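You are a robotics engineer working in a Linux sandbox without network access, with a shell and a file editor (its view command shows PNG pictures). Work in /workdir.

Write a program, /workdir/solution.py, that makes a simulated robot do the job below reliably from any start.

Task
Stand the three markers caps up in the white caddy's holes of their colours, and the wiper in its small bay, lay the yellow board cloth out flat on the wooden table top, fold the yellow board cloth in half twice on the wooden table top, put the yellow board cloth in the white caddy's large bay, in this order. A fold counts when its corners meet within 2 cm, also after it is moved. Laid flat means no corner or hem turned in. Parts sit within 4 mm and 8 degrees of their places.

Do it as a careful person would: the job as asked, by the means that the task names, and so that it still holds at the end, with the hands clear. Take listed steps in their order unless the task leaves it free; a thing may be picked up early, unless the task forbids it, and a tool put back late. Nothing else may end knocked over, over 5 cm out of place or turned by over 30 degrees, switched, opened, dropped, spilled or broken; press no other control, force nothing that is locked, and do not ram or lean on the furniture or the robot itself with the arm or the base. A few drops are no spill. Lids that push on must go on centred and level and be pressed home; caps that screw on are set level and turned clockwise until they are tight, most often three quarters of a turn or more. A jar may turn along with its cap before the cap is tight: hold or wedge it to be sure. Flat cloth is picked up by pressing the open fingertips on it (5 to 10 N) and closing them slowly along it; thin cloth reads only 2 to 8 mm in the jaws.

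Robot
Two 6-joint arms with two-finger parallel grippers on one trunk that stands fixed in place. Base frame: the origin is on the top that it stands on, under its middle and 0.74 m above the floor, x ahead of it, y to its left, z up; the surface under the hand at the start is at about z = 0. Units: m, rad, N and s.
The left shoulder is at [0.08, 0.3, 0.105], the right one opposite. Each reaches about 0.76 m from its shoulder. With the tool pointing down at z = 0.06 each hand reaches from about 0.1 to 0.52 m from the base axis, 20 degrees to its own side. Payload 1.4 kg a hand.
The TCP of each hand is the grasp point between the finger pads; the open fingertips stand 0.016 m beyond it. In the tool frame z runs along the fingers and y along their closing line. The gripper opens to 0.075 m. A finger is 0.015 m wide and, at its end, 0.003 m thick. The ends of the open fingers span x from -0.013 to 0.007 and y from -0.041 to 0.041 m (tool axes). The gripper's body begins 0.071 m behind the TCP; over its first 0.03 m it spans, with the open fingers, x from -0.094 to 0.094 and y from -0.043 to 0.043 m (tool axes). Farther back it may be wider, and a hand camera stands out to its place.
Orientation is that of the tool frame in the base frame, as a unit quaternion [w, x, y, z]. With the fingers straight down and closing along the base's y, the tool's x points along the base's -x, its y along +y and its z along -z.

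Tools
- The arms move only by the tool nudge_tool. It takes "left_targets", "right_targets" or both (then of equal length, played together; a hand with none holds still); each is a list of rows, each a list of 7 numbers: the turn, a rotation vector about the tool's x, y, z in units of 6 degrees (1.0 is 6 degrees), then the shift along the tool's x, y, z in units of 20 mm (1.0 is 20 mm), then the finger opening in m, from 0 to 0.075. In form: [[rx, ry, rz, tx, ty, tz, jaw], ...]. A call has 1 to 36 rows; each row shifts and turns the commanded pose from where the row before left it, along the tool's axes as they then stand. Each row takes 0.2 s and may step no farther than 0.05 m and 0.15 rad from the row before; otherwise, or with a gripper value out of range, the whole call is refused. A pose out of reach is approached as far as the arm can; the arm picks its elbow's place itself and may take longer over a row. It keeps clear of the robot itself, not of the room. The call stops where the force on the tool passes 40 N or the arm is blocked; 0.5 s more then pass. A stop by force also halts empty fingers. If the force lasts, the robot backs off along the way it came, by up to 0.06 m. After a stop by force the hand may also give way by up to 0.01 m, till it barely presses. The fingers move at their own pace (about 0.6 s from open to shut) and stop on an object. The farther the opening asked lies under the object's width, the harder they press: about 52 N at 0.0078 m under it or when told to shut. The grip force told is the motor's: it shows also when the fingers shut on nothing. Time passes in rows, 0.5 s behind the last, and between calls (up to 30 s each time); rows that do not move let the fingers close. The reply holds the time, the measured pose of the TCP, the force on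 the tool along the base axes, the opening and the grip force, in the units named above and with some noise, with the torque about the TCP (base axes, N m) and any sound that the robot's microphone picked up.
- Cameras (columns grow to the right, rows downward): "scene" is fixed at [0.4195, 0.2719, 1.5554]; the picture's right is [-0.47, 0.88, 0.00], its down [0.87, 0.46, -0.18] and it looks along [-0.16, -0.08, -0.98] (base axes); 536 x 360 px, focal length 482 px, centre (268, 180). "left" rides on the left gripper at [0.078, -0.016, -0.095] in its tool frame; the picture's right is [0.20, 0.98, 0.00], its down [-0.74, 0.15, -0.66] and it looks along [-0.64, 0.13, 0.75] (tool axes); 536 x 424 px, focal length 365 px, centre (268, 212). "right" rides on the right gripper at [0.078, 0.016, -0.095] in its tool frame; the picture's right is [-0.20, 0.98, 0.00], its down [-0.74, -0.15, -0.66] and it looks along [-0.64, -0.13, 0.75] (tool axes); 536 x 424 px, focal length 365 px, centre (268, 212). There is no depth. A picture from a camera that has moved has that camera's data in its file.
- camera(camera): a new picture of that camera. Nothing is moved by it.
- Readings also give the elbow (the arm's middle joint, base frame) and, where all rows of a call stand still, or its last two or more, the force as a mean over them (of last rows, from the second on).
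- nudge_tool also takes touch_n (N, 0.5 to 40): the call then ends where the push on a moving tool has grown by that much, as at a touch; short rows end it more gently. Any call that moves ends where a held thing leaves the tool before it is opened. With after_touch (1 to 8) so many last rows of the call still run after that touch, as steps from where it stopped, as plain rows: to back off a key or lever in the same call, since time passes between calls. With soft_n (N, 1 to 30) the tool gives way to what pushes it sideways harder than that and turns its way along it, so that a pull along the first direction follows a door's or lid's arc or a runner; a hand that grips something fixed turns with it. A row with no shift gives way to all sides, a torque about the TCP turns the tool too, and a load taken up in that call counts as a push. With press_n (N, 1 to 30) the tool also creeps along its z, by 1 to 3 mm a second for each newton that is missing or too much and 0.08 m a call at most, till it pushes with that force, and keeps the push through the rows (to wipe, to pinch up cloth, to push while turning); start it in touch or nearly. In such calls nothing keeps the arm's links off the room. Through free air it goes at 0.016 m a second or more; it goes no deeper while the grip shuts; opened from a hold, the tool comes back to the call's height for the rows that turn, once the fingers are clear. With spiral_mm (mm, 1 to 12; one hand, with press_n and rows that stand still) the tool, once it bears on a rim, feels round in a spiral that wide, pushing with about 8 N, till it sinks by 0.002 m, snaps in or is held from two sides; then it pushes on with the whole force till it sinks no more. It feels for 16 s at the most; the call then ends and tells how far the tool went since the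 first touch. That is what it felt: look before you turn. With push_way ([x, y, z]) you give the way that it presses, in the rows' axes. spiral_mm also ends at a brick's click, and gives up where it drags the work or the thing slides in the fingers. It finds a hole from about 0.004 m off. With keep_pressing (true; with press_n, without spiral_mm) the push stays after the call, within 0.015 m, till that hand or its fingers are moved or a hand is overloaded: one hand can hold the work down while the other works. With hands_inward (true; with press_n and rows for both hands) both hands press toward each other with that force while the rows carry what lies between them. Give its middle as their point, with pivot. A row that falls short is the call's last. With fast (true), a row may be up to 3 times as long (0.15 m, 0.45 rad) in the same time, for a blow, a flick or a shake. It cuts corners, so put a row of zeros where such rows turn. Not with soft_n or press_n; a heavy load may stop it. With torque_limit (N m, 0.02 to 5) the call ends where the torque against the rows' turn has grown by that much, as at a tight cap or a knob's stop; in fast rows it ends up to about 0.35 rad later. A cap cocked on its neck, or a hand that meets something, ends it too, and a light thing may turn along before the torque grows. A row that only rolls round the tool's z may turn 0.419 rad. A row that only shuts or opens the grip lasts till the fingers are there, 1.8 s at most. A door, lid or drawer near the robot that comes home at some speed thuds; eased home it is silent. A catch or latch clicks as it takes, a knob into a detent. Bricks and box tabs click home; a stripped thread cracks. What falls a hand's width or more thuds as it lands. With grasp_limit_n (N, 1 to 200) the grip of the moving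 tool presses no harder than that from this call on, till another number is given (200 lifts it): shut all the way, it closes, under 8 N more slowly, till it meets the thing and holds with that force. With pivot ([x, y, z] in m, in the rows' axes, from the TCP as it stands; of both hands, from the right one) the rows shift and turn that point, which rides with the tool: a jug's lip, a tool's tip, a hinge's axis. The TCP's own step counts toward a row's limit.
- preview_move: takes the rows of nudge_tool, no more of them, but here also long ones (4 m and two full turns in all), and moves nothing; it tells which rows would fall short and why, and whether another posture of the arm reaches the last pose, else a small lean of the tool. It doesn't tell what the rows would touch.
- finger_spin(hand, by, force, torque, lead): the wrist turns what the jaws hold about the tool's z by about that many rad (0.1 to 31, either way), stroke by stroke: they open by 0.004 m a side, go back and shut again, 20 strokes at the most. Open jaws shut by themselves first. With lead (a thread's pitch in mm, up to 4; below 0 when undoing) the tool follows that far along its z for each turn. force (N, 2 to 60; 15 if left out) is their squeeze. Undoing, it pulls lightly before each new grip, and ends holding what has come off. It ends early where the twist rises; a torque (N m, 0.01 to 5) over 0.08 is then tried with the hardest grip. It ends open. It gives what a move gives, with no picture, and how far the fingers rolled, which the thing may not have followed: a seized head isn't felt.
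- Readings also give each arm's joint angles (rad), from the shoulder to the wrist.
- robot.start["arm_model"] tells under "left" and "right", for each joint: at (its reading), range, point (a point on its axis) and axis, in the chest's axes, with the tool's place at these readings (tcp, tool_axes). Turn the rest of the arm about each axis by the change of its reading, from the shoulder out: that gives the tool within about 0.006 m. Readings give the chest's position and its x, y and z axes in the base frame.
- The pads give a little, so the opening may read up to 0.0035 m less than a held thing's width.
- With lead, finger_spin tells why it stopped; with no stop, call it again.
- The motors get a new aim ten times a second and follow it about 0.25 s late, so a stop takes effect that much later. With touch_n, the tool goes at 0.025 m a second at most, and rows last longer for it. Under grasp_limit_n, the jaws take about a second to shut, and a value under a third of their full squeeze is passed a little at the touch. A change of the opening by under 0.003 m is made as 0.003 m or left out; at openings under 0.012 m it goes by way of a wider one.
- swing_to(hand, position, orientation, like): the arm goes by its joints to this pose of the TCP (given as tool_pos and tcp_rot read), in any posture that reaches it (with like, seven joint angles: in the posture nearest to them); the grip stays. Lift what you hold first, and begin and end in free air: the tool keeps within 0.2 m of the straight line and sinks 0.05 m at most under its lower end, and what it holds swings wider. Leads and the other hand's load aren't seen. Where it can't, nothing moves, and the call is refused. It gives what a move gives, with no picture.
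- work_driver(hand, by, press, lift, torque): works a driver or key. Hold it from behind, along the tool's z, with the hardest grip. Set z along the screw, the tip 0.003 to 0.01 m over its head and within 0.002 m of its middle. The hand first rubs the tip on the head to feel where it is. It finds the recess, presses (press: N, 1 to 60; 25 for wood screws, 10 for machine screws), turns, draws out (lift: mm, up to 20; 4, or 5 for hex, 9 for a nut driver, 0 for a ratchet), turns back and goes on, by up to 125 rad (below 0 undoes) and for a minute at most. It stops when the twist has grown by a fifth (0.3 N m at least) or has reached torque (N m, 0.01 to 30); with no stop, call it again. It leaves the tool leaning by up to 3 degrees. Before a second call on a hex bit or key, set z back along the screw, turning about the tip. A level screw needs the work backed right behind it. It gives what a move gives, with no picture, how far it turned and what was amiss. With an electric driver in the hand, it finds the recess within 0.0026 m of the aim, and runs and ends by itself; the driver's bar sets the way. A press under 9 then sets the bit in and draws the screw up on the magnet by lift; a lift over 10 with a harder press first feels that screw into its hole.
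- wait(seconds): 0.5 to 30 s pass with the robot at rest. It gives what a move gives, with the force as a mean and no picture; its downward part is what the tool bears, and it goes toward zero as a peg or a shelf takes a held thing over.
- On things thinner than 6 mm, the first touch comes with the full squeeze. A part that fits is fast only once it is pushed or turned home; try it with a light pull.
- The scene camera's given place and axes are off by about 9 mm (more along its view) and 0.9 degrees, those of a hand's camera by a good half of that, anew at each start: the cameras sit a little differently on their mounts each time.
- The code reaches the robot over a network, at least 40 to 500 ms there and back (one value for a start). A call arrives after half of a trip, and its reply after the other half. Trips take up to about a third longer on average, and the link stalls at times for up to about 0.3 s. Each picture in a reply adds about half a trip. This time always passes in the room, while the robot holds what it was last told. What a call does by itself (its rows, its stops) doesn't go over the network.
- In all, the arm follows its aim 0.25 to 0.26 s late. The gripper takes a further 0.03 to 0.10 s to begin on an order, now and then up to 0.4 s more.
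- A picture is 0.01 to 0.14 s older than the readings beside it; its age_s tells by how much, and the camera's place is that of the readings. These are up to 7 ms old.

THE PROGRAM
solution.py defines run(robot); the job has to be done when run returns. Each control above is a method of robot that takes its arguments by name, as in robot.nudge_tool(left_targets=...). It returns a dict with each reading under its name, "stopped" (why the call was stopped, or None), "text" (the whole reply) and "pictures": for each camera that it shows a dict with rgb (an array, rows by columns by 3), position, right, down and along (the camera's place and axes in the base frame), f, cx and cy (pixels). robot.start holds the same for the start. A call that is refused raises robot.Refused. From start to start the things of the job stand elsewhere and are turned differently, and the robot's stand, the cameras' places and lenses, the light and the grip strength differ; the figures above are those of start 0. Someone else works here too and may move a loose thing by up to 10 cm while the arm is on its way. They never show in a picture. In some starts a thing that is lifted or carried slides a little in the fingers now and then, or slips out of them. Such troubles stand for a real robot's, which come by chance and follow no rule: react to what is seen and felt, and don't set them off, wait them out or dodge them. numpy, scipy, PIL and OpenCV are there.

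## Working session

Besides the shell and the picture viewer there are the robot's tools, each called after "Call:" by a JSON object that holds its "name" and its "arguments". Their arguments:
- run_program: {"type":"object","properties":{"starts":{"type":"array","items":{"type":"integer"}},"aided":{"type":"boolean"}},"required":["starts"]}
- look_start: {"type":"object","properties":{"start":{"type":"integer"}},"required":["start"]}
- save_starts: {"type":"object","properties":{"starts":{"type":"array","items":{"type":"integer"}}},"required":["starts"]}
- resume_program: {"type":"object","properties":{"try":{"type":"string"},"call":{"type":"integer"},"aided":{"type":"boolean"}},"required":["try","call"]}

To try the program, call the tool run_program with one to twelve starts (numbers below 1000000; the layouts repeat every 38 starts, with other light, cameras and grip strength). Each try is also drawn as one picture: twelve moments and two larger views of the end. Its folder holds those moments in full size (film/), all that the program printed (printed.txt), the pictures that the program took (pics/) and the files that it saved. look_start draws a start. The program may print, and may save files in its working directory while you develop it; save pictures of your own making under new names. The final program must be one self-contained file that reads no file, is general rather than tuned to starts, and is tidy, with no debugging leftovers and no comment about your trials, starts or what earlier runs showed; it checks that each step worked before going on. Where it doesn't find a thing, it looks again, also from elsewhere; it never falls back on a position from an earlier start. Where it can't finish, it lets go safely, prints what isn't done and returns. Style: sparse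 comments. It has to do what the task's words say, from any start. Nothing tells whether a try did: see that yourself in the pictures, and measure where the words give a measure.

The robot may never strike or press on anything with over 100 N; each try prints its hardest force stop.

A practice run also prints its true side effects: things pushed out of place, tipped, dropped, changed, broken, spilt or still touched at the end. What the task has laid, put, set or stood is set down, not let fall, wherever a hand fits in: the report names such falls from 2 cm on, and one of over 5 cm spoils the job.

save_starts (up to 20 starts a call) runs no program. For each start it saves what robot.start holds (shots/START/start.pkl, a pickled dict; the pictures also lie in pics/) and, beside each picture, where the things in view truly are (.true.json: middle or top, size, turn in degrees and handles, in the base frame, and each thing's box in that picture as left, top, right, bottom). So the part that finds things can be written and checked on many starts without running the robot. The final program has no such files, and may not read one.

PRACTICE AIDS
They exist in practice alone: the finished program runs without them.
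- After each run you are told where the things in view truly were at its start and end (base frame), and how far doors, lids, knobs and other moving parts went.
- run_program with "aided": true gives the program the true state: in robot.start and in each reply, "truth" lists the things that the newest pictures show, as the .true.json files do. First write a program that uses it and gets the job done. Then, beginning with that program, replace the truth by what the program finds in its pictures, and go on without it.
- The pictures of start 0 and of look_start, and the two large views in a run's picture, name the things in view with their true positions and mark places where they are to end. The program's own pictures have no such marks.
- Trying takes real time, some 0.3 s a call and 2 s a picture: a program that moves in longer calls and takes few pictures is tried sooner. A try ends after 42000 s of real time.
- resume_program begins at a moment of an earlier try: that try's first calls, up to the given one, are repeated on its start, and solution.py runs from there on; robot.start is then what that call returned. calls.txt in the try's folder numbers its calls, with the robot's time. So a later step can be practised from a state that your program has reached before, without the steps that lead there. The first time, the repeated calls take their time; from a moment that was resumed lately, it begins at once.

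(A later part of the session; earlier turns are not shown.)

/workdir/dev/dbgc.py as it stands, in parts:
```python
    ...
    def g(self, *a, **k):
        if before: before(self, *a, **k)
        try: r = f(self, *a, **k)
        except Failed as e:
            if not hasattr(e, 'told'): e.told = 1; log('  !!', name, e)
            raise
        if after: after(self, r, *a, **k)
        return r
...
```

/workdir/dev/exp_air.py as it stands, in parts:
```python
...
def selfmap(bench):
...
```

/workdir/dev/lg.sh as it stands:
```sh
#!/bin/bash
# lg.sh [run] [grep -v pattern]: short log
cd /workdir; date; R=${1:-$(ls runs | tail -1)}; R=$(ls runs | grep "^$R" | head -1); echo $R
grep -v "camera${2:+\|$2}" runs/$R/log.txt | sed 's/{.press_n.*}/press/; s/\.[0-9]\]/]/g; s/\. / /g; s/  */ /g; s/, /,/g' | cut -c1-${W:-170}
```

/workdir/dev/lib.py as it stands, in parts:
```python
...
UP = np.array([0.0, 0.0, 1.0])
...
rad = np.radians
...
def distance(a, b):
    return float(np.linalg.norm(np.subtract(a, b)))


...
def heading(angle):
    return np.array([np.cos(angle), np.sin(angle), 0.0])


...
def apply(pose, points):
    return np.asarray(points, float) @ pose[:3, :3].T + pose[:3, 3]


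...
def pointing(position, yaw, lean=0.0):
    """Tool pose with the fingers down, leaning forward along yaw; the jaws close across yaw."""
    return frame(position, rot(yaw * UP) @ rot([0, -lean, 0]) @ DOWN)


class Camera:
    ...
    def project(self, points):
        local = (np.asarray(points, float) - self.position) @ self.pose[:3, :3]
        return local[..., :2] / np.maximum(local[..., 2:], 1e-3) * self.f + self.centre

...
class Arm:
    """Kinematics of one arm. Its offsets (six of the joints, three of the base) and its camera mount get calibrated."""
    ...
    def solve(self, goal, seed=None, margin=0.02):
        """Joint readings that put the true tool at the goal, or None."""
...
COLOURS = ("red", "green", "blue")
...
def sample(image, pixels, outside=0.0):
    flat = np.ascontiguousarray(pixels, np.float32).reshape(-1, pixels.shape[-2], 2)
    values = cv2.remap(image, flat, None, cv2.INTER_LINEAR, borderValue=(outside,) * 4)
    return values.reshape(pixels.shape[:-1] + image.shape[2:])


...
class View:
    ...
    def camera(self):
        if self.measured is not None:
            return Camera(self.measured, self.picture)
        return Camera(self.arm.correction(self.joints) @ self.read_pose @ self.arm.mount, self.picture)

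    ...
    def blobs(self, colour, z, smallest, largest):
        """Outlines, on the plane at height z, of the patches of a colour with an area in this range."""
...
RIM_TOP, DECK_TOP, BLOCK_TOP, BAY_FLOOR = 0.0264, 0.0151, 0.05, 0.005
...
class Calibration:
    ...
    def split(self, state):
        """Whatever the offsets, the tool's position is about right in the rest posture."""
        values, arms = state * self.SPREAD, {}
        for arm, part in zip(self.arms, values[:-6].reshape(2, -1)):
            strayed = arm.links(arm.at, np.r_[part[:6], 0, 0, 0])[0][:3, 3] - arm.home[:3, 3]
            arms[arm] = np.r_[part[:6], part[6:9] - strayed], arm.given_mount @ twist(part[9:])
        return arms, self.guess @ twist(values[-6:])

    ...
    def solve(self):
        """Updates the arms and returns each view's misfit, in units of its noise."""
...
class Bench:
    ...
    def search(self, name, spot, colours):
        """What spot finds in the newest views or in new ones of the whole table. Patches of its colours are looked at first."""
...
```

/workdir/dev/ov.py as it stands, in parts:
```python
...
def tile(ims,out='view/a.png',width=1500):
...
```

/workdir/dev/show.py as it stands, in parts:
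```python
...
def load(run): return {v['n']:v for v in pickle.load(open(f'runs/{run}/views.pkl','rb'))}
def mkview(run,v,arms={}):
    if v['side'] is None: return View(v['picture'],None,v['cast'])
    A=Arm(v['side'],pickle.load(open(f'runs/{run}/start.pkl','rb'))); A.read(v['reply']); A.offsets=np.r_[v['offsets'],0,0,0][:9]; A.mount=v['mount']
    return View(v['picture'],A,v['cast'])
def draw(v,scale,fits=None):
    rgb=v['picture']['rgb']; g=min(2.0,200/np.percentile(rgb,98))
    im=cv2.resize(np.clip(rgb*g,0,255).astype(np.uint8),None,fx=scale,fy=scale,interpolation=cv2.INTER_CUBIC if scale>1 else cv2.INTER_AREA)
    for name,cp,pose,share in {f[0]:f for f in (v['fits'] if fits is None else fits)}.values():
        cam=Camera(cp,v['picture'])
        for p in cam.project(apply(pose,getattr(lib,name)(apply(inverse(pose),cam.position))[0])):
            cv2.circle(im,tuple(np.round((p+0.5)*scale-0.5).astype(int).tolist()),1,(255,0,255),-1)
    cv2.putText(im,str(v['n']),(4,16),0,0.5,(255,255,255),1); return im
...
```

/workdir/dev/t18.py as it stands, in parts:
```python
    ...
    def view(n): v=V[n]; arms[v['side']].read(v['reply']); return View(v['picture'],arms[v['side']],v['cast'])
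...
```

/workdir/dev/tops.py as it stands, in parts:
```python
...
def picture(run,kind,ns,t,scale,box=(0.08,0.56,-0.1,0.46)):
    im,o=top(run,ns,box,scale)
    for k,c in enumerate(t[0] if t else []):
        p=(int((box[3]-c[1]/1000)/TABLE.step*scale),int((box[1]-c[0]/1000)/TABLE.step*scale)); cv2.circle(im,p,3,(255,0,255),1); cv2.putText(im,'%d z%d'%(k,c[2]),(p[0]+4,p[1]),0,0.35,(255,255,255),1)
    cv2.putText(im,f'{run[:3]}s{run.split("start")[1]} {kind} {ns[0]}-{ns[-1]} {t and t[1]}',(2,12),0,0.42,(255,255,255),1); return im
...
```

```bash
cd /workdir && cat > dev/t30.py <<'E'
import pickle,re,sys
sys.path.insert(0,'dev')
from lib import *
S=pickle.load(open('runs/051_start15/selfmap.pkl','rb'))
start=pickle.load(open('runs/050_start15/start.pkl','rb'))
arm=Arm('left',start)
print(arm.points.round(3), np.degrees(arm.limits).round())
rs=np.arange(0.26,0.07,-0.02)
for b,yaw,lean,z,t in S:
    m=re.search(r'short: row ([\d, ]+)\((.*?);',t)
    rows=[int(x) for x in m.group(1).split(',')] if m else []
    late=[r for r in rows if r>2]
    r=rs[late[0]-3] if late else None
    why=m.group(2)[:40] if m and rows[0]>2 else ''
    s=''
    if r is not None:
        for rr in (r+0.02,r):
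            P=pointing(arm.base+rr*heading(rad(b))+z*UP,rad(b+yaw),rad(lean))
            j=arm.solve(P,margin=0)
            cam=(P@arm.mount)[:3,3]-arm.base
            s+=' | %s cam r%.0f z%.0f'%('ok' if j is not None else 'NO',np.hypot(*cam[:2])*1000,cam[2]*1000)
    print(b,yaw,lean,z,None if r is None else round(r,2),why[7:],s)
E
python3 dev/t30.py
```

```text
[[0.06  0.3   0.064]
 [0.08  0.3   0.105]
 [0.192 0.299 0.344]
 [0.444 0.297 0.356]
 [0.483 0.297 0.281]
 [0.443 0.297 0.246]] [[-148.  173.]
 [ -88.  118.]
 [   2.  175.]
 [ -88.   88.]
 [   2.  178.]
 [-118.  118.]]
0 0 -20 0.02 0.1   | ok cam r81 z135 | ok cam r62 z135
0 0 -20 0.07 0.08   | ok cam r62 z185 | ok cam r43 z185
0 0 -20 0.12 0.26   | NO cam r240 z235 | NO cam r220 z235
0 0 0 0.02 0.16 the arm would meet the robot's bo  | ok cam r104 z114 | ok cam r84 z114
0 0 0 0.07 0.12  the arm would meet the robot's b  | ok cam r65 z164 | ok cam r46 z164
0 0 0 0.12 None  
0 0 20 0.02 0.18 the arm would meet the robot's bo  | ok cam r97 z82 | ok cam r77 z82
0 0 20 0.07 0.18 the arm would meet the robot's bo  | ok cam r97 z132 | ok cam r77 z132
0 0 20 0.12 0.1  the arm would meet the robot's b  | ok cam r22 z182 | ok cam r16 z182
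0 35 -20 0.02 None  
0 35 -20 0.07 None  
0 35 -20 0.12 0.26   | NO cam r258 z235 | NO cam r239 z235
0 35 0 0.02 0.08  the arm would meet the robot's b  | ok cam r73 z114 | ok cam r62 z114
0 35 0 0.07 0.08  the arm would meet the robot's b  | ok cam r73 z164 | ok cam r62 z164
0 35 0 0.12 0.08  the arm would meet the robot's b  | ok cam r73 z214 | ok cam r62 z214
0 35 20 0.02 0.1  the arm would meet the robot's b  | ok cam r85 z82 | ok cam r76 z82
0 35 20 0.07 0.1  the arm would meet the robot's b  | ok cam r85 z132 | ok cam r76 z132
0 35 20 0.12 None  
0 -35 -20 0.02 0.12   | ok cam r99 z135 | ok cam r79 z135
0 -35 -20 0.07 0.08   | ok cam r59 z185 | ok cam r40 z185
0 -35 -20 0.12 0.26   | NO cam r238 z235 | NO cam r219 z235
0 -35 0 0.02 0.14 the arm would meet the robot's bo  | ok cam r93 z114 | ok cam r75 z114
0 -35 0 0.07 0.1  the arm would meet the robot's b  | ok cam r57 z164 | ok cam r42 z164
0 -35 0 0.12 0.08  the arm would meet the robot's b  | ok cam r42 z214 | ok cam r33 z214
0 -35 20 0.02 0.14 the arm would meet the robot's bo  | ok cam r81 z82 | ok cam r66 z82
0 -35 20 0.07 0.12  the arm would meet the robot's b  | ok cam r66 z132 | ok cam r54 z132
0 -35 20 0.12 0.08  the arm would meet the robot's b  | ok cam r48 z182 | ok cam r50 z182
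0 70 -20 0.02 0.1  the arm would meet the robot's b  | ok cam r128 z135 | ok cam r110 z135
0 70 -20 0.07 0.1  the arm would meet the robot's b  | ok cam r128 z185 | ok cam r110 z185
0 70 -20 0.12 0.1  the arm would meet the robot's b  | ok cam r128 z235 | ok cam r110 z235
0 70 0 0.02 0.12  the arm would meet the robot's b  | ok cam r150 z114 | ok cam r133 z114
0 70 0 0.07 0.12  the arm would meet the robot's b  | ok cam r150 z164 | ok cam r133 z164
0 70 0 0.12 0.1  the arm would meet the robot's b  | ok cam r133 z214 | ok cam r118 z214
0 70 20 0.02 0.12  the arm would meet the robot's b  | ok cam r158 z82 | ok cam r143 z82
0 70 20 0.07 0.12  the arm would meet the robot's b  | ok cam r158 z132 | ok cam r143 z132
0 70 20 0.12 0.1  the arm would meet the robot's b  | ok cam r143 z182 | ok cam r130 z182
0 -70 -20 0.02 0.1  the arm would meet the robot's b  | ok cam r97 z135 | ok cam r79 z135
0 -70 -20 0.07 0.1  the arm would meet the robot's b  | ok cam r97 z185 | ok cam r79 z185
0 -70 -20 0.12 0.1  the arm would meet the robot's b  | ok cam r97 z235 | ok cam r79 z235
0 -70 0 0.02 0.12  the arm would meet the robot's b  | ok cam r120 z114 | ok cam r104 z114
0 -70 0 0.07 0.1  the arm would meet the robot's b  | ok cam r104 z164 | ok cam r89 z164
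0 -70 0 0.12 0.1  the arm would meet the robot's b  | ok cam r104 z214 | ok cam r89 z214
0 -70 20 0.02 0.12  the arm would meet the robot's b  | ok cam r129 z82 | ok cam r116 z82
0 -70 20 0.07 0.12  the arm would meet the robot's b  | ok cam r129 z132 | ok cam r116 z132
0 -70 20 0.12 0.1  the arm would meet the robot's b  | ok cam r116 z182 | ok cam r106 z182
0 100 -20 0.02 0.12  the arm would meet the robot's b  | ok cam r166 z135 | ok cam r147 z135
0 100 -20 0.07 0.12  the arm would meet the robot's b  | ok cam r166 z185 | ok cam r147 z185
0 100 -20 0.12 0.1  joint 4 at its end (1 is at the   | ok cam r147 z235 | NO cam r128 z235
0 100 0 0.02 0.12  the arm would meet the robot's b  | ok cam r184 z114 | ok cam r166 z114
0 100 0 0.07 0.12  the arm would meet the robot's b  | ok cam r184 z164 | ok cam r166 z164
0 100 0 0.12 0.1  the arm would meet the robot's b  | ok cam r166 z214 | ok cam r148 z214
0 100 20 0.02 0.12  the arm would meet the robot's b  | ok cam r200 z82 | ok cam r183 z82
0 100 20 0.07 0.1  the arm would meet the robot's b  | ok cam r183 z132 | ok cam r167 z132
0 100 20 0.12 0.12  joint 4 at its end (1 is at the   | ok cam r200 z182 | NO cam r183 z182
0 -100 -20 0.02 0.12  the arm would meet the robot's b  | ok cam r138 z135 | ok cam r119 z135
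0 -100 -20 0.07 0.12  the arm would meet the robot's b  | ok cam r138 z185 | ok cam r119 z185
0 -100 -20 0.12 0.1  joint 4 at its end (1 is at the   | ok cam r119 z235 | NO cam r101 z235
0 -100 0 0.02 0.12  the arm would meet the robot's b  | ok cam r159 z114 | ok cam r142 z114
0 -100 0 0.07 0.12  the arm would meet the robot's b  | ok cam r159 z164 | ok cam r142 z164
0 -100 0 0.12 0.1  the arm would meet the robot's b  | ok cam r142 z214 | ok cam r126 z214
0 -100 20 0.02 0.12  the arm would meet the robot's b  | ok cam r178 z82 | ok cam r162 z82
0 -100 20 0.07 0.12  the arm would meet the robot's b  | ok cam r178 z132 | ok cam r162 z132
0 -100 20 0.12 0.12  joint 4 at its end (1 is at the   | ok cam r178 z182 | NO cam r162 z182
-70 0 0 0.02 0.16 the arm would meet the robot's bo  | ok cam r104 z114 | ok cam r84 z114
-70 0 0 0.1 0.1  the arm would meet the robot's b  | ok cam r46 z194 | ok cam r28 z194
-70 0 20 0.02 0.18 the arm would meet the robot's bo  | ok cam r97 z82 | ok cam r77 z82
-70 0 20 0.1 0.14 the arm would meet the robot's bo  | ok cam r57 z162 | ok cam r39 z162
-70 70 0 0.02 0.14 the arm would meet the robot's bo  | ok cam r167 z114 | ok cam r150 z114
-70 70 0 0.1 0.1  the arm would meet the robot's b  | ok cam r133 z194 | ok cam r118 z194
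-70 70 20 0.02 0.26   | ok cam r279 z82 | ok cam r260 z82
-70 70 20 0.1 0.1  the arm would meet the robot's b  | ok cam r143 z162 | ok cam r130 z162
-70 -70 0 0.02 0.26   | ok cam r248 z114 | ok cam r229 z114
-70 -70 0 0.1 0.26   | ok cam r248 z194 | ok cam r229 z194
-70 -70 20 0.02 0.26   | ok cam r248 z82 | ok cam r229 z82
-70 -70 20 0.1 0.26   | ok cam r248 z162 | ok cam r229 z162
60 0 0 0.02 0.16 the arm would meet the robot's bo  | ok cam r104 z114 | ok cam r84 z114
60 0 0 0.1 0.1  the arm would meet the robot's b  | ok cam r46 z194 | ok cam r28 z194
60 0 20 0.02 0.18 the arm would meet the robot's bo  | ok cam r97 z82 | ok cam r77 z82
60 0 20 0.1 0.16 the arm would meet the robot's bo  | ok cam r77 z162 | ok cam r57 z162
60 70 0 0.02 0.14 the arm would meet the robot's bo  | ok cam r167 z114 | ok cam r150 z114
60 70 0 0.1 0.1  the arm would meet the robot's b  | ok cam r133 z194 | ok cam r118 z194
60 70 20 0.02 0.14 the arm would meet the robot's bo  | ok cam r173 z82 | ok cam r158 z82
60 70 20 0.1 0.1  the arm would meet the robot's b  | ok cam r143 z162 | ok cam r130 z162
60 -70 0 0.02 0.12  the arm would meet the robot's b  | ok cam r120 z114 | ok cam r104 z114
60 -70 0 0.1 0.1  the arm would meet the robot's b  | ok cam r104 z194 | ok cam r89 z194
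60 -70 20 0.02 0.14 the arm would meet the robot's bo  | ok cam r144 z82 | ok cam r129 z82
60 -70 20 0.1 0.1  the arm would meet the robot's b  | ok cam r116 z162 | ok cam r106 z162
```

```bash
cd /workdir && W=200 dev/lg.sh 050_start9 | sed -n '/== pick_marker/,$p' | head -40; cat > dev/t31.py <<'E'
import json,glob,numpy as np
out=[]
for d in sorted(glob.glob('shots/*'),key=lambda s:int(s.split('/')[1])):
    f=glob.glob(d+'/**/*scene*.true.json',recursive=True)
    T=json.load(open(f[0])); T=T if isinstance(T,list) else T['things']
    s=d.split('/')[1]; row=[]
    for t in T:
        if 'marker' in t['name']:
            c=np.array(t.get('centre') or t.get('middle')); key=[k for k in t if 'turn' in k or 'yaw' in k][0]
            yaw=np.radians(t[key]+87.5); g=c[:2]+0.03*np.array([np.cos(yaw),np.sin(yaw)])-[0.06,0.3]
            rel=np.degrees((yaw+np.pi-np.arctan2(g[1],g[0])+np.pi)%(2*np.pi)-np.pi)
            out.append((np.hypot(*g),rel,s,t['name']))
out.sort()
for o in out[:14]+out[-4:]: print('%.3f %.0f %s %s'%o)
print(len(out), np.abs([o[1] for o in out]).max())
E
python3 dev/t31.py
```

```text
== pick_marker call 27 19:45:09
28 t67.5 l26 [179.8 318.5 125] w75.1 g0 f2 roll-0.3 
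31 t69.7 l3 [228.1 315.6 124] w75.1 g0 f1 roll0.1 
 fit 32 marker_edges 0.86 104 [335 320.1 9] [ 0 -0 179]
33 t71.8 l6 [240.9 321 84] w35.9 g0 f1 roll0.6 left hand out of reach,approached as far as the arm can: row 5 (row 5: the arm would meet the robot's body; short by 0.024 m and 0.0 rad)
 fit 34 marker_edges 0.91 96 [335.1 321.1 8] [ -2.5 0 -179]
35 t73.3 l3 [240.8 321 84] w35.9 g0 f1 roll0.6 left hand out of reach,approached as far as the arm can: row 1 (row 1: the arm would meet the robot's body; short by 0.009 m and 0.0 rad)
36 t74.2 l5 [241.4 320.8 84] w35.9 g0 f1 roll0.6 left hand out of reach,approached as far as the arm can: row 1 (row 1: the arm would meet the robot's body; short by 0.039 m and 0.017 rad)
 miss 3.2 dz 46.2
37 t75.1 l5 [241.3 320.8 84] w35.9 g0 f0 roll0.6 left hand out of reach,approached as far as the arm can: row 1 (row 1: the arm would meet the robot's body; short by 0.039 m and 0.017 rad)
 miss 3.1 dz 46.2
38 t76.1 l10 [241.3 320.8 84] w35.9 g0 f0 roll0.6 {'touch_n': 6} left hand out of reach,approached as far as the arm can: row 1 (row 1: the arm would meet the robot's body; short by 0.004 m and 0.0 ra
 !! pick_marker something is in the way
== put_back call 38 19:45:31
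39 t77.3 l1 [240.3 320.7 84] w54.0 g0 f0 roll0.3 
== pick_marker call 40 19:45:33
41 t79.5 l5 [310.9 233.7 126] w75.1 g0 f-2 roll-0.4 
44 t82.0 l5 [241.5 321.5 124] w75.1 g0 f2 roll0.4 
 !! pick_marker the marker has moved
== put_back call 45 19:45:40
46 t83.3 l1 [241.5 321.5 124] w75.1 g0 f0 roll0.4 
== pick_marker call 47 19:45:42
48 t85.1 l3 [194.4 323.9 125 ] w75.1 g0 f2 roll0.2 
51 t87.0 l1 [226.7 318.5 124] w75.1 g0 f0 roll-0.1 
 fit 52 marker_edges 0.87 105 [334.9 320.1 9] [ 0 -0 179]
53 t89.2 l6 [241.1 321.2 84] w35.9 g0 f0 roll0.0 left hand out of reach,approached as far as the arm can: row 5 (row 5: the arm would meet the robot's body; short by 0.024 m and 0.0 rad)
 fit 54 marker_edges 0.93 99 [335.3 321.4 8] [ -2.5 0 -179]
55 t90.6 l3 [241.1 321.2 84] w35.9 g0 f1 roll0.0 left hand out of reach,approached as far as the arm can: row 1 (row 1: the arm would meet the robot's body; short by 0.01 m and 0.0 rad)
56 t91.5 l5 [241 321.2 84] w35.9 g0 f0 roll0.0 left hand out of reach,approached as far as the arm can: row 1 (row 1: the arm would meet the robot's body; short by 0.039 m and 0.035 rad)
 miss 2.7 dz 46.0
57 t92.5 l5 [241 321.2 84] w35.9 g0 f1 roll0.0 left hand out of reach,approached as far as the arm can: row 1 (row 1: the arm would meet the robot's body; short by 0.04 m and 0.035 rad)
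 miss 2.7 dz 46.0
58 t93.4 l10 [241 321.2 84] w35.9 g0 f2 roll0.0 {'touch_n': 6} left hand out of reach,approached as far as the arm can: row 1 (row 1: the arm would meet the robot's body; short by 0.003 m and 0.0 rad)
 !! pick_marker something is in the way
== put_back call 58 19:45:56
59 t94.6 l1 [240.4 320.9 83] w54.0 g0 f-0 roll-0.1 
== pick_marker call 60 19:45:58
61 t96.8 l5 [309.4 231.9 126] w75.1 g0 f-2 roll-0.3 
64 t99.3 l5 [242.3 323.9 125] w75.1 g0 f1 roll0.4 
 !! pick_marker the marker has moved
0.175 -14 8 green board marker
0.176 45 22 green board marker
0.179 -6 9 blue board marker
0.180 30 25 blue board marker
0.183 -15 31 green board marker
0.183 -6 23 green board marker
0.191 31 33 green board marker
0.193 -8 38 red board marker
0.194 -18 35 blue board marker
0.200 -5 14 green board marker
0.203 -2 28 green board marker
0.204 -3 35 green board marker
0.207 16 29 green board marker
0.208 12 14 red board marker
0.348 -44 5 blue board marker
0.354 -28 1 blue board marker
0.354 -28 39 blue board marker
0.354 -33 20 blue board marker
119 55.48234877258811
```

```bash
cd /workdir && for s in 10 16; do echo "#### $s"; W=130 dev/lg.sh 050_start$s | sed -n '/== seat_wiper/,$p' | grep -v '^==.*put_back' | head -$([ $s = 10 ] && echo 48 || echo 60) | sed 's/ w[0-9.]* g[0-9]* / /; s/roll.*//' | sed '/== put_away/,$d'; done; cat dev/show.py
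```

```text
#### 10
== seat_wiper call 106 19:48:26
107 t189.7 l19 [278.2 657.7 80 ] f0 
108 t191.1 l4 [233 657.5 73 ] f-1 
 fit 109 wiper_edges 0.94 64 [-2.5 0.5 32] [ 1 -165.9 -0]
 fit 109 caddy_edges 0.57 51 [301.3 671.3 1] [ 1.3 0.3 -0]
 miss 5.3 dz 17.7
110 t192.4 l3 [232.9 658.9 67] f0 
111 t194.0 l5 [229.3 660.1 59] f1 
 miss 1.2 dz 3.9
112 t195.6 l5 [228.6 660 55] f-0 
 miss 0.4 dz 0.5
 fit 113 wiper_edges 0.99 66 [-2.1 0.2 32] [ 0.9 -165.5 -0]
 fit 113 caddy_edges 0.50 39 [300.1 672.9 0] [1.1 0.3 0]
 !! seat_wiper the wiper did not go in
114 t200.0 l18 [328.2 526.4 82] f0 
115 t202.8 l8 [326.7 525.6 30] f2 
116 t203.7 l1 [327.1 525 28] f0 
== pick_wiper call 117 19:49:18
118 t206.3 l9 [357.5 486.5 124 ] f-2 
121 t208.4 l6 [296.8 527.3 123] f-2 
 fit 122 wiper_edges 0.99 105 [334.3 527.5 -2] [ 0 0 -2]
123 t209.9 l4 [324.8 527.4 62] f0 
 fit 124 wiper_edges 0.97 84 [336.5 527 -1] [-0 0 -2]
125 t211.6 l5 [326.7 528.7 52] f2 
 miss 1.2 dz 2.5
126 t213.2 l4 [326.2 527.5 30] f1 
127 t214.9 l1 [325.8 527.6 28] f1 
== seat_wiper call 127 19:49:44
128 t219.3 l19 [277.5 656 78] f1 
129 t220.7 l4 [233.7 657.6 71] f0 
 fit 130 wiper_edges 0.97 64 [-4 0.6 31] [ 0.7 -166.1 -0]
 fit 130 caddy_edges 0.52 45 [301.7 671 2] [ 1.2 0.3 -0 ]
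 miss 5.4 dz 16.7
131 t222.1 l3 [232.7 658.5 66] f0 
132 t223.6 l5 [229.7 658.1 58] f0 
 miss 0.9 dz 4.4
133 t225.2 l5 [229.9 658.6 54] f0 
 miss 1.2 dz -0.4
 fit 134 wiper_edges 0.97 63 [-3.6 0.4 31] [ 0.9 -165.6 -0]
 fit 134 caddy_edges 0.62 46 [300.1 672.7 1] [1 0.3 0]
 miss 3.9 dz 1.3
135 t227.0 l5 [226.6 660.4 53] f0 
 miss 0.7 dz 0.9
 fit 136 wiper_edges 1.00 66 [-3.3 0.2 30] [ 0.7 -165.3 -0]
 fit 136 caddy_edges 0.47 40 [301.7 671.8 0] [1.3 0.4 0]
 fit 136 caddy_edges 0.62 51 [297.3 673.1 -7] [0.7 3 0]
 miss 2.2 dz 6.2
137 t229.0 l5 [227.3 660 46] f-2 
#### 16
== seat_wiper call 116 19:49:50
117 t224.0 l20 [280.3 656.1 79] f-0 
118 t225.6 l4 [237 658.4 71] f-0 
 fit 119 wiper_edges 0.72 49 [-1.3 0.5 34] [ 0.5 -166 -0]
 fit 119 caddy_edges 0.71 62 [303.3 669.2 -0] [ 1 0.4 -0 ]
 miss 6.6 dz 15.8
120 t227.4 l3 [234.5 657.6 66] f0 
121 t229.1 l5 [232.9 659.1 60] f-1 
 miss 2.9 dz 4.8
122 t230.9 l5 [229.3 658.4 55] f-1 
 miss 1.6 dz 0.1
 fit 123 wiper_edges 0.99 67 [-0.3 0.1 32] [ 0.3 -164.9 -0]
 fit 123 caddy_edges 0.76 65 [304.4 667.7 0] [0.3 0.1 0]
 miss 2.1 dz 0.9
124 t233.2 l5 [229.3 659.3 54] f1 
 miss 2.2 dz -0.3
125 t235.0 l5 [232.3 658.1 55 ] f0 
 miss 1.4 dz 0.3
 fit 126 wiper_edges 0.99 67 [-0.7 0.4 33] [ 0.6 -165.3 -0]
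 fit 126 caddy_edges 0.60 52 [305.3 666.4 -0] [ 1.6 0.5 -1]
 miss 1.3 dz 0.9
127 t237.3 l4 [232.6 656.9 37] f4 
128 t238.5 l1 [232.6 658.1 35] f1 
129 t240.1 l4 [280.8 658.2 76] f2 
 fit 130 caddy_edges 0.55 55 [299.2 669.4 -2 ] [ 1.2 -0.6 -1]
 fit 130 wiper_edges 0.00 0 [226 671.1 1] [ 0.5 -1.4 88]
131 t243.3 l10 [160.5 510.9 123] f1 
 fit 132 caddy_edges 0.89 131 [304.2 665.6 0 ] [ 0.1 0.2 -0]
 fit 132 wiper_edges 0.84 89 [227.7 666.6 6] [ 1 0.8 89]
 check True
# usage: show.py run scale n1 n2 ...   (call numbers of pictures; overlays the last fit of each model)
import sys,pickle; sys.path.insert(0,'dev'); import lib; from lib import *; from ov import tile
def load(run): return {v['n']:v for v in pickle.load(open(f'runs/{run}/views.pkl','rb'))}
def mkview(run,v,arms={}):
    if v['side'] is None: return View(v['picture'],None,v['cast'])
    A=Arm(v['side'],pickle.load(open(f'runs/{run}/start.pkl','rb'))); A.read(v['reply']); A.offsets=np.r_[v['offsets'],0,0,0][:9]; A.mount=v['mount']
    return View(v['picture'],A,v['cast'])
def draw(v,scale,fits=None):
    rgb=v['picture']['rgb']; g=min(2.0,200/np.percentile(rgb,98))
    im=cv2.resize(np.clip(rgb*g,0,255).astype(np.uint8),None,fx=scale,fy=scale,interpolation=cv2.INTER_CUBIC if scale>1 else cv2.INTER_AREA)
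    for name,cp,pose,share in {f[0]:f for f in (v['fits'] if fits is None else fits)}.values():
        cam=Camera(cp,v['picture'])
        for p in cam.project(apply(pose,getattr(lib,name)(apply(inverse(pose),cam.position))[0])):
            cv2.circle(im,tuple(np.round((p+0.5)*scale-0.5).astype(int).tolist()),1,(255,0,255),-1)
    cv2.putText(im,str(v['n']),(4,16),0,0.5,(255,255,255),1); return im
if __name__=='__main__':
    V=load(sys.argv[1]); tile([draw(V[int(n)],float(sys.argv[2])) for n in sys.argv[3:]],width=1620)
def top(run, ns, box=(0.05,0.55,-0.1,0.55), scale=2, z=0.002):
    V=load(run); vs=[mkview(run,V[n]) for n in ns]; o=Outline(vs,z); tot=0; W=1e-9
    for v in vs:
        e=v.camera.position; w=(TABLE.draw(v,v.clear,z)>0.99)/((TABLE.x-e[0])**2+(TABLE.y-e[1])**2+e[2]**2)**4
        tot=tot+w[...,None]*TABLE.draw(v,v.picture['rgb'],z); W=W+w
    im=cv2.resize(np.clip(tot/W[...,None]*1.2,0,255).astype(np.uint8),None,fx=scale,fy=scale)
    for p,s in zip(TABLE.to_cells(o.points),o.seen): cv2.circle(im,tuple(np.round((p+.5)*scale-.5).astype(int).tolist()),0,(0,255,0) if s else (255,0,0),-1)
    a,b=(TABLE.to_cells([[box[0],box[2]],[box[1],box[3]]])*scale).astype(int)
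    return np.ascontiguousarray(im[a[1]:b[1],a[0]:b[0]].transpose(1,0,2)[::-1,::-1]),o
```

```bash
cd /workdir && python3 dev/show.py 050_start10 1 109 113 136 && cp view/a.png view/b.png && python3 dev/show.py 050_start16 1 126 130 132; for s in 10 11 13 15 16 17 18 19 20; do python3 - <<E
import pickle,numpy as np
V=pickle.load(open('runs/050_start$s/views.pkl','rb'))
w=[(v['n'],t) for v in V for t in v['truth'] or [] if 'wiper' in t['name'] or 'caddy' in t['name']]
W=[t for n,t in w if 'wiper' in t['name']]; C=[t for n,t in w if 'caddy' in t['name']]
f=lambda t:{k:t[k] for k in t if k not in('name','box','size')}
print($s,f(W[-1]),f(C[-1]))
E
done
```

```text
10 {'centre': [0.338, 0.531, 0.015], 'yaw': 177.0, 'tilt': 0, 'foot_top_z': [0.0, 0.029]} {'centre': [0.304, 0.671, 0.025], 'yaw': 91.0, 'tilt': 0, 'foot_top_z': [0.0, 0.05]}
11 {'centre': [0.228, 0.666, 0.02], 'yaw': -90.0, 'tilt': 0, 'foot_top_z': [0.005, 0.034]} {'top': [0.36, 0.665, 0.005], 'yaw': 90.0}
13 {'centre': [0.229, 0.664, 0.02], 'yaw': -90.0, 'tilt': 0, 'foot_top_z': [0.005, 0.034]} {'top': [0.36, 0.665, 0.005], 'yaw': 90.0}
15 {'centre': [0.233, 0.665, 0.02], 'yaw': -90.0, 'tilt': 0, 'foot_top_z': [0.005, 0.034]} {'top': [0.362, 0.665, 0.005], 'yaw': 90.0}
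16 {'centre': [0.226, 0.665, 0.025], 'yaw': -90.0, 'tilt': 18, 'foot_top_z': [0.005, 0.046]} {'top': [0.36, 0.665, 0.005], 'yaw': 90.0}
17 {'centre': [0.23, 0.665, 0.02], 'yaw': -90.0, 'tilt': 0, 'foot_top_z': [0.005, 0.034]} {'top': [0.36, 0.665, 0.005], 'yaw': 90.0}
18 {'centre': [0.229, 0.667, 0.02], 'yaw': -89.0, 'tilt': 0, 'foot_top_z': [0.005, 0.034]} {'top': [0.36, 0.665, 0.005], 'yaw': 90.0}
19 {'centre': [0.23, 0.666, 0.02], 'yaw': -91.0, 'tilt': 0, 'foot_top_z': [0.005, 0.034]} {'top': [0.361, 0.665, 0.005], 'yaw': 90.0}
20 {'centre': [0.285, 0.641, 0.02], 'yaw': -79.0, 'tilt': 0, 'foot_top_z': [0.005, 0.034]} {'centre': [0.29, 0.663, 0.025], 'yaw': 89.0, 'tilt': 0, 'foot_top_z': [0.0, 0.05]}
```

View /workdir/view/b.png

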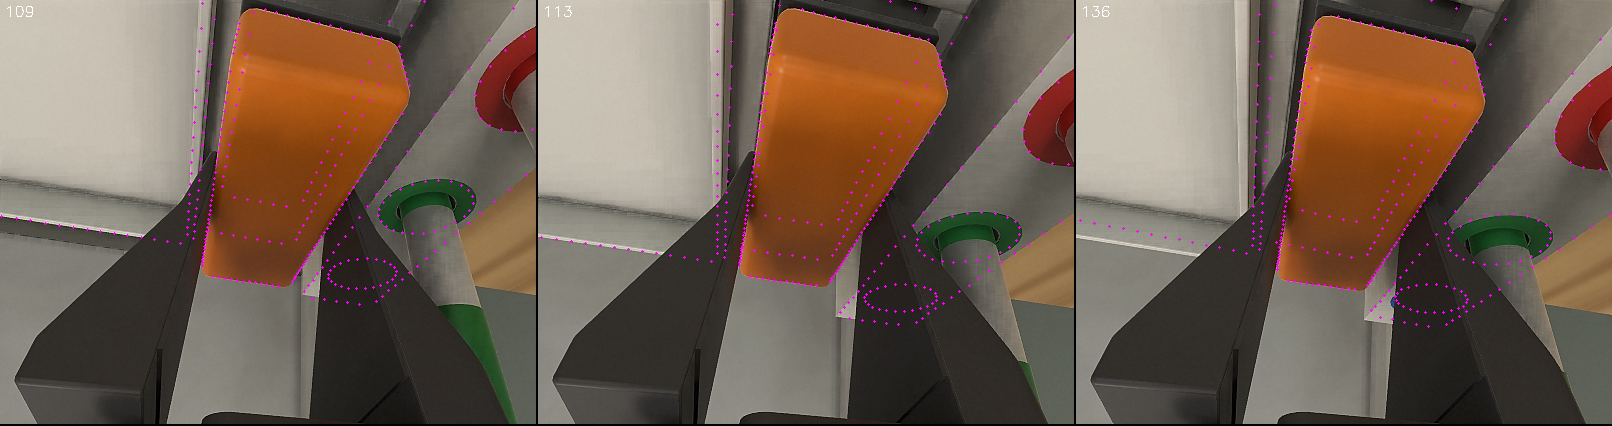

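View /workdir/view/a.png

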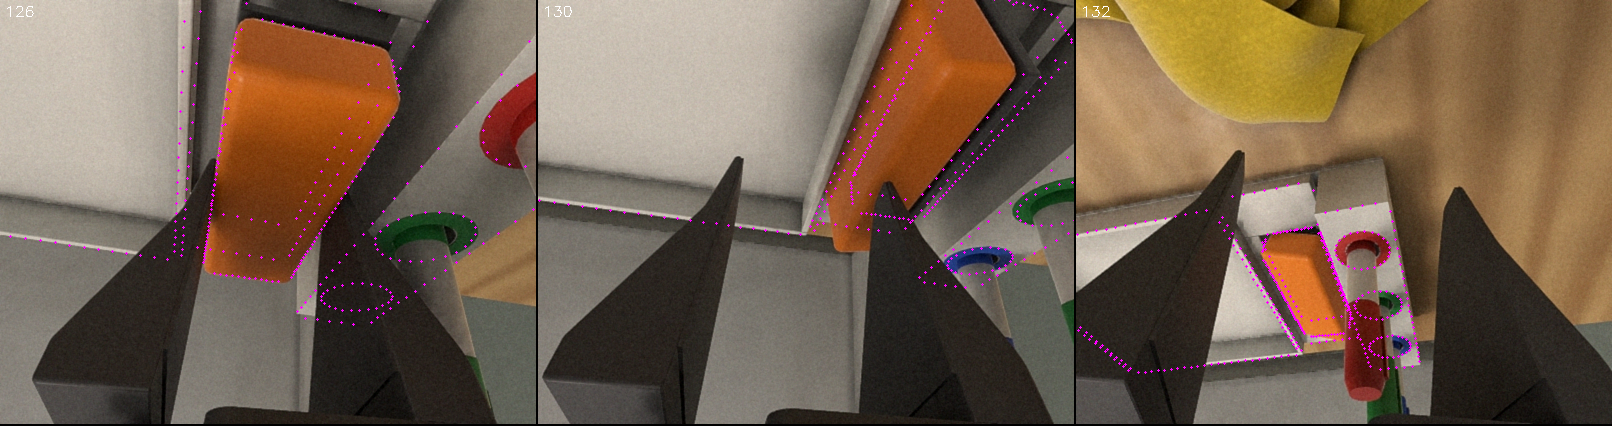

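```bash
cd /workdir && W=120 dev/lg.sh 050_start20 | grep -a 'cal \|cal\[' | tail -1; W=120 dev/lg.sh 050_start20 | sed -n '/== pick_wiper/,$p' | grep -v '^==.*put_back' | sed 's/ g[0-9]* / /; s/roll[-0-9.]*//' | head -90 | cut -c1-100; grep -a ' cal ' runs/050_start20/log.txt | tail -1 | cut -c1-250
```

```text
 cal [0.7 1.2 0.5 0.6 0.7 0.7 0.4 0.6 0.5 0] [[-0.3,-0.1,0.4,4.8,-1.2,-1],[0.7,1.3,0.1,-0.8,1.2,-3]] [291.3 677.4 4] 4
== pick_wiper call 99 19:48:10
100 t183.0 l29 [300.4 527.1 121 ] w75.0 f-3  
 fit 101 wiper_edges 0.93 99 [349.3 521.8 -0] [0 0 0]
102 t184.5 l4 [339 524.8 61] w57.0 f2  
 fit 103 wiper_edges 0.93 97 [351.4 521.2 0] [ 0 -0 0]
104 t186.3 l5 [342.4 520.1 50] w57.0 f-0  
 miss 1.4 dz 0.7
105 t187.8 l4 [341.5 522 30] w57.0 f0  {'touch_n': 6} 
106 t189.3 l1 [341.7 521.6 29] w41.3 f0  
== seat_wiper call 106 19:48:33
107 t193.4 l18 [276 659.1 172] w0.0 f0  stopped in row 15 (left hand): the held thing left the tool;
108 t194.9 l4 [269.3 666.8 80] w0.0 f2  
109 t196.3 l4 [222.2 666 72] w0.0 f1  
 fit 110 wiper_edges 0.00 0 [-2.4 -0 30] [ -0 -166 -0.]
 fit 110 caddy_edges 0.83 165 [290 679.3 5] [1 0 0]
 !! seat_wiper the wiper did not go in
111 t197.4 l1 [222.1 666.2 71] w36.0 f1  
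== pick_wiper call 112 19:48:56
113 t199.6 l7 [298.1 607.5 128] w75.0 f2  
 fit 114 wiper_edges 0.63 67 [291.8 655.5 1] [ -0 -0 -77.]
115 t201.2 l4 [295 643 59] w57.0 f2  
 fit 116 wiper_edges 0.86 91 [291.4 656.4 3] [ 0 0 103]
117 t203.0 l5 [293.6 648 52] w57.0 f-0  
 miss 1.4 dz 2.3
118 t204.6 l4 [295.4 646.8 31] w57.0 f2  {'touch_n': 6} 
119 t206.1 l1 [295.7 646.3 31] w41.3 f0  
== seat_wiper call 119 19:49:16
120 t208.1 l9 [295.8 646.9 165] w0.0 f1  stopped in row 5 (left hand): the held thing left the tool;
121 t209.8 l5 [267.1 666.8 81] w0.0 f2  
122 t211.2 l4 [225.3 665.7 69] w0.0 f1  
 fit 123 wiper_edges 0.00 0 [-3.7 0 29] [ -0 -166 -0.]
 fit 123 caddy_edges 0.81 160 [289.2 679.2 6 ] [ 1 -0 0]
 !! seat_wiper the wiper did not go in
124 t212.3 l1 [224.6 665.3 69 ] w36.0 f1  
== pick_wiper call 125 19:49:30
126 t214.7 l8 [290.4 602.7 124] w75.0 f1  
 fit 127 wiper_edges 0.59 63 [288.4 652.8 1] [ -0 -0 -81]
128 t216.3 l4 [290.8 641.3 59] w57.0 f2  
 fit 129 wiper_edges 0.79 84 [287.6 653.5 3] [ 0 0 98]
130 t218.0 l5 [289.2 644.8 54] w57.0 f1  
 miss 1.1 dz 4.5
131 t219.6 l5 [288.6 643.7 49] w57.0 f-0  
 miss 0.6 dz -0.5
132 t221.2 l4 [291 644.7 31] w57.0 f1  {'touch_n': 6} 
133 t222.6 l1 [290.9 643.8 29] w41.3 f0  
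== seat_wiper call 133 19:49:55
134 t224.9 l8 [267.2 664.5 75] w41.3 f1  
135 t226.3 l4 [223.4 665.9 68] w41.3 f0  
 fit 136 wiper_edges 0.95 57 [-2 -0.2 23] [ -0.2 -166.5 -0 ]
 fit 136 caddy_edges 0.76 79 [289.4 679.2 5] [ 0.9 -0.1 0]
 miss 9.7 dz 19.2
137 t227.7 l3 [207.9 675.8 60] w41.3 f-0  
138 t229.3 l5 [211.5 673.9 55] w41.3 f0  
 miss 5.3 dz 5.9
139 t230.9 l5 [215.5 670.3 47] w41.3 f0  
 miss 1.0 dz -1.7
 fit 140 wiper_edges 0.98 59 [-1.8 -0.1 22] [ -0.4 -166.4 0 ]
 fit 140 caddy_edges 0.74 68 [290.9 678 4] [ 0.6 -0.1 0]
 miss 2.0 dz -0.8
141 t232.7 l5 [217.4 670.7 49] w41.3 f-1  
 miss 1.2 dz 1.1
 fit 142 wiper_edges 0.97 58 [-2.6 0.3 23] [ 0 -166.9 -0]
 fit 142 caddy_edges 0.78 70 [290.7 678 5] [ 0.7 -0 0]
 miss 2.0 dz -0.1
143 t234.8 l4 [216.1 668.8 39] w41.3 f1  {'touch_n': 6} stopped in row 4 (left hand): the force on t
144 t236.0 l3 [218.4 669 54] w41.3 f-1  
 fit 145 wiper_edges 0.98 59 [-2.6 0.2 24 ] [ 0 -167 -0]
 fit 145 caddy_edges 0.76 71 [290.3 678 4] [0.8 0.1 0]
 miss 1.7 dz 5.3
146 t237.8 l5 [219 668.7 52] w41.3 f1  
 miss 2.5 dz 3.0
147 t239.4 l5 [217 670.2 49] w41.3 f0  
 miss 1.0 dz -0.1
 fit 148 wiper_edges 0.98 59 [-2.6 0.3 24 ] [ 0 -167 -0]
 fit 148 caddy_edges 0.76 68 [288.9 679.3 5] [ 0.7 -0 0]
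 miss 1.3 dz -0.4
149 t241.2 l4 [215.8 671.1 38] w41.3 f2  {'touch_n': 6} stopped in row 4 (left hand): the force on t
150 t242.4 l3 [214.9 669.1 52] w41.3 f-3  
 fit 151 wiper_edges 0.97 58 [-2 -0 23] [ -0.2 -166.6 0 ]
 fit 151 caddy_edges 0.76 70 [289 679.1 5] [ 0.8 -0.1 0]
 miss 2.2 dz 3.0
152 t244.5 l4 [216.7 676.5 40] w41.3 f-1  {'touch_n': 6} stopped in row 4 (left hand): the force on 
153 t245.7 l3 [214 668.7 52] w41.3 f-2  
 fit 154 wiper_edges 0.98 59 [-1.9 -0.1 22] [ -0.4 -166.6 0]
 fit 154 caddy_edges 0.75 70 [289.2 678.9 5] [ 0.8 -0 0]
 miss 2.9 dz 3.6
155 t247.5 l5 [217.4 670.7 53] w41.3 f0  
 miss 2.4 dz 4.4
156 t249.1 l5 [214.9 671.5 51] w41.3 f1  
 miss 0.9 dz 2.8
   cal [0.7 1.2 0.5 0.6 0.7 0.7 0.4 0.6 0.5 0.6] [[-0.3, -0.1, 0.4, 4.8, -1.2, -1.6], [0.7, 1.3, 0.1, -0.8, 1.2, -3.2]] [291.3 677.4   4.8] 4
```

```bash
cd /workdir && python3 - <<'E'
import sys; sys.path.insert(0,'dev')
from show import *
V=load('050_start12'); ns=sorted(V)[:12]
tile([draw(V[n],0.6) for n in ns[:10]],width=1620)
E
```

```text
(no output)
```

View /workdir/view/a.png

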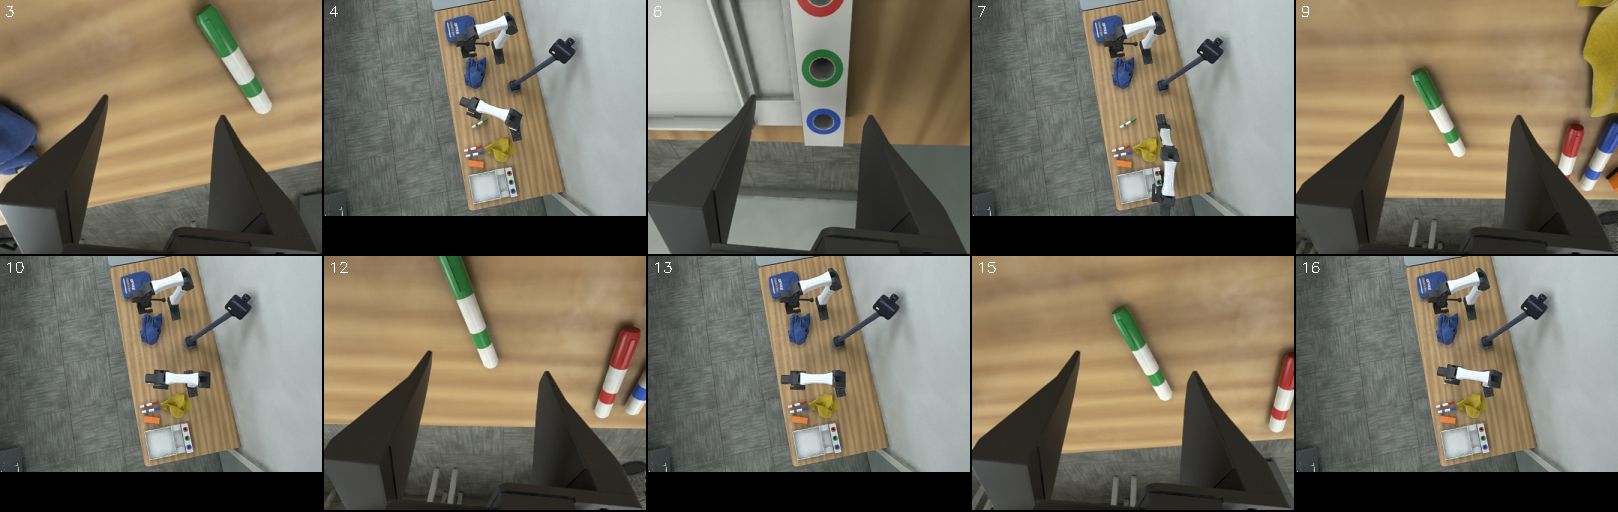

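```bash
cd /workdir && cat > dev/t32.py <<'E'
import sys; sys.path.insert(0,'dev')
from show import *
for s in (20,10):
    V=load('050_start%d'%s); last=None
    for n,v in V.items():
        c=[t['centre'][:2]+[t['yaw']] for t in v['truth'] or [] if t['name']=='white caddy']
        if c and c!=last: print(s,n,c); last=c
V=load('050_start12'); view=mkview('050_start12',V[4])
white=view.likeness('white')
for colour in COLOURS:
    likeness=view.likeness(colour)
    for blob in view.blobs(colour, BLOCK_TOP, 1e-5, 6e-3):
        if blob.centre[1]<0.5: continue
        middle = view.camera.project(blob.centre); spokes = blob.pixels - middle
        around = middle + 1.1 * spokes + 1.5 * spokes / (np.linalg.norm(spokes, axis=1, keepdims=True) + 1e-9)
        hollow = sample(likeness, middle + 0.85 * spokes).mean() - sample(likeness, middle + 0.2 * spokes).mean()
        print(colour,blob.centre.round(3),'%.5f'%blob.area,blob.cut,'hollow %.2f'%hollow,np.mean(sample(white, around) > 0.4))
print(V[4]['cast'], view.picture['f'], view.picture['position'])
E
python3 dev/t32.py
```

```text
20 6 [[0.303, 0.665, 90.0]]
20 48 [[0.304, 0.665, 90.0]]
20 99 [[0.303, 0.665, 90.0]]
20 127 [[0.302, 0.665, 90.0]]
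20 171 [[0.299, 0.664, 90.0]]
20 184 [[0.298, 0.664, 90.0]]
20 186 [[0.293, 0.664, 89.0]]
20 201 [[0.29, 0.663, 89.0]]
10 6 [[0.303, 0.665, 90.0]]
10 49 [[0.304, 0.665, 90.0]]
10 99 [[0.305, 0.665, 90.0]]
10 145 [[0.305, 0.666, 90.0]]
10 184 [[0.305, 0.667, 90.0]]
10 232 [[0.304, 0.669, 91.0]]
10 250 [[0.304, 0.671, 91.0]]
red [0.175 0.637 0.05 ] 0.00048 False hollow 0.04 0.8888888888888888
green [0.177 0.697 0.05 ] 0.00069 False hollow 0.01 1.0
blue [0.177 0.758 0.05 ] 0.00063 False hollow 0.33 1.0
[-0.0195326   0.          0.03139096] 349.1 [0.2882 0.343  1.5586]
```

```bash
cd /workdir && for s in 9 10 11 13 14 15 16 17 18 19 20; do echo $s $(grep -a ' cal ' runs/050_start$s/log.txt | tail -1 | sed 's/.*\[\[/[[/; s/  */ /g'); done; cat dev/t18.py; python3 - <<'E'
import sys; sys.path.insert(0,'dev')
from show import *
V=load('050_start20')
for n,v in V.items():
    for name,cp,pose,share in v['fits'][-1:]:
        if name=='marker_edges' and pose[2,3]<0.015 and abs(pose[2,0])<0.1 and cp[2,3]>0.05 or n==101:
            mid=apply(pose,[0.067*(n!=101),0,0])
            t=min([t for t in v['truth'] if 'centre' in t],key=lambda t:distance(t['centre'],mid))
            print(n,t['name'],(np.array(t['centre'])*1000),((mid-t['centre'])*1000).round())
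E
```

```text
9 [[-0.1, 0.4, -0.2, -0.2, -0.6, -2.4], [0.0, 0.8, 0.3, -0.8, -1.0, 2.7]] [301.5 665.2 2.5] 4
10 [[0.2, 0.3, 0.0, 1.0, 0.6, 1.4], [0.4, 0.3, -0.1, -1.1, 1.3, -2.2]] [300.5 668.9 3.2] 4
11 [[-0.2, 0.8, 0.1, -0.1, -0.7, 0.8], [-0.5, 0.7, 0.7, -0.0, -2.6, 1.0]] [299.7 665.8 2.5] 4
13 [[0.1, 0.1, -0.2, 1.3, 2.6, 2.9], [-0.0, 0.4, 0.3, 0.2, -1.9, -1.1]] [298.7 663.9 2.2] 4
14 [[0.1, 0.3, -0.2, 0.1, -2.1, 0.9], [0.4, 0.2, -0.2, 3.0, 0.4, -0.3]] [306.2 667.7 1. ] 4
15 [[-0.2, 0.2, 0.3, 2.8, -0.2, 0.0], [-0.0, 0.2, -0.2, -3.5, -0.5, -5.3]] [301.8 664.7 3. ] 4
16 [[-0.5, 0.1, 0.0, 2.1, -2.4, -0.7], [-0.0, 0.7, 0.5, 0.6, -1.0, -5.2]] [303.8 666.7 1. ] 4
17 [[0.2, 0.2, -0.0, -0.3, 1.7, 0.7], [0.1, 0.6, 0.6, -0.5, -0.9, -6.0]] [299.4 665.6 3.7] 4
18 [[-0.1, 0.2, 0.2, 1.2, -0.6, 1.8], [0.0, 0.5, 0.3, -4.1, 0.6, -2.4]] [301.6 666.2 2.2] 4
19 [[-0.1, 0.1, -0.1, -0.8, 0.6, 1.4], [-0.2, 0.5, 0.3, 0.2, -2.4, -2.1]] [300.5 665.5 2.4] 4
20 [[-0.3, -0.1, 0.4, 4.8, -1.2, -1.6], [0.7, 1.3, 0.1, -0.8, 1.2, -3.2]] [291.3 677.4 4.8] 4
# replay the survey's calibration offline and compare with truth
import sys,re; sys.path.insert(0,'dev'); from show import *
np.set_printoptions(linewidth=220, suppress=True, precision=1)
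def recal(run,V):
    st=pickle.load(open(f'runs/{run}/start.pkl','rb')); arms={s:Arm(s,st) for s in ('left','right')}
    def view(n): v=V[n]; arms[v['side']].read(v['reply']); return View(v['picture'],arms[v['side']],v['cast'])
    end=int(re.search(r'== pick_marker call (\d+)',open(f'runs/{run}/log.txt').read())[1])
    ns=[n for n in V if n<=end and V[n]['side']]; cal=[n for n in ns if any(f[0]=='caddy_edges' for f in V[n]['fits'])]
    rough=[r for r in (rough_caddy(mkview(run,V[n])) for n in V if n<cal[0]) if r][0]
    C=Calibration(list(arms.values()),rough[0]); views=[]
    for side in arms:
        C.add_fingers(view([n for n in ns if V[n]['side']==side][0])); C.solve(); k=0
        for n in cal:
            if V[n]['side']==side:
                w=view(n); k+=1; views.append(w); C.add_fingers(w); C.add_rings(w,rough[1]); C.solve(); C.add_edges(w,search=k<3)
    C.solve(); C.sightings,C.rings=[],[]
    for w in views: C.add_edges(w)
    print(run,C.solve(),(C.caddy[:3,3]*1000),np.degrees(rotvec(C.caddy[:3,:3])),[np.degrees(a.offsets[:6]) for a in arms.values()],[round(fit_caddy(w,C.caddy).share,2) for w in views])
    return arms,view,C
if __name__=='__main__':
  for run in sys.argv[1:]:
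    V=load(run); arms,view,C=recal(run,V); errs={'left':[],'right':[]}
    for n,v in V.items():
        t=[t for t in v['truth'] or [] if 'cloth' in t['name']]
        if v['side'] and t and t[0]['lies_open']>0.9:
            w=view(n); o=Outline([w]); cs=np.array(t[0]['own_corners'])
            for c in cs:
                k=o.found and o.tip(unit(at_height(c-cs.mean(0),0)),c)
                if k and c[2]<0.004 and distance(w.camera.position,c)<0.35: errs[v['side']].append(np.r_[c[:2],(k.tip-c)[:2]]*1000)
    for s,e in errs.items():
        if e: print(s,np.round(e).astype(int).tolist()[:14])
    print([(n,round(fit_caddy(view(n),C.caddy).share,2)) for n,v in V.items() if n>48 and any(f[0]=='caddy_edges' for f in v['fits'])])
32 blue board marker [410. 448.  10.] [-9. 12. -2.]
34 blue board marker [410. 448.  10.] [-11.  12.   2.]
50 green board marker [379. 256.  10.] [-10.  11.  -1.]
52 green board marker [379. 256.  10.] [-11.  11.   2.]
74 red board marker [380. 385.  10.] [-11.  11.  -0.]
76 red board marker [380. 385.  10.] [-11.  12.   2.]
101 orange board wiper [359. 511.  15.] [-10.  11. -16.]
```

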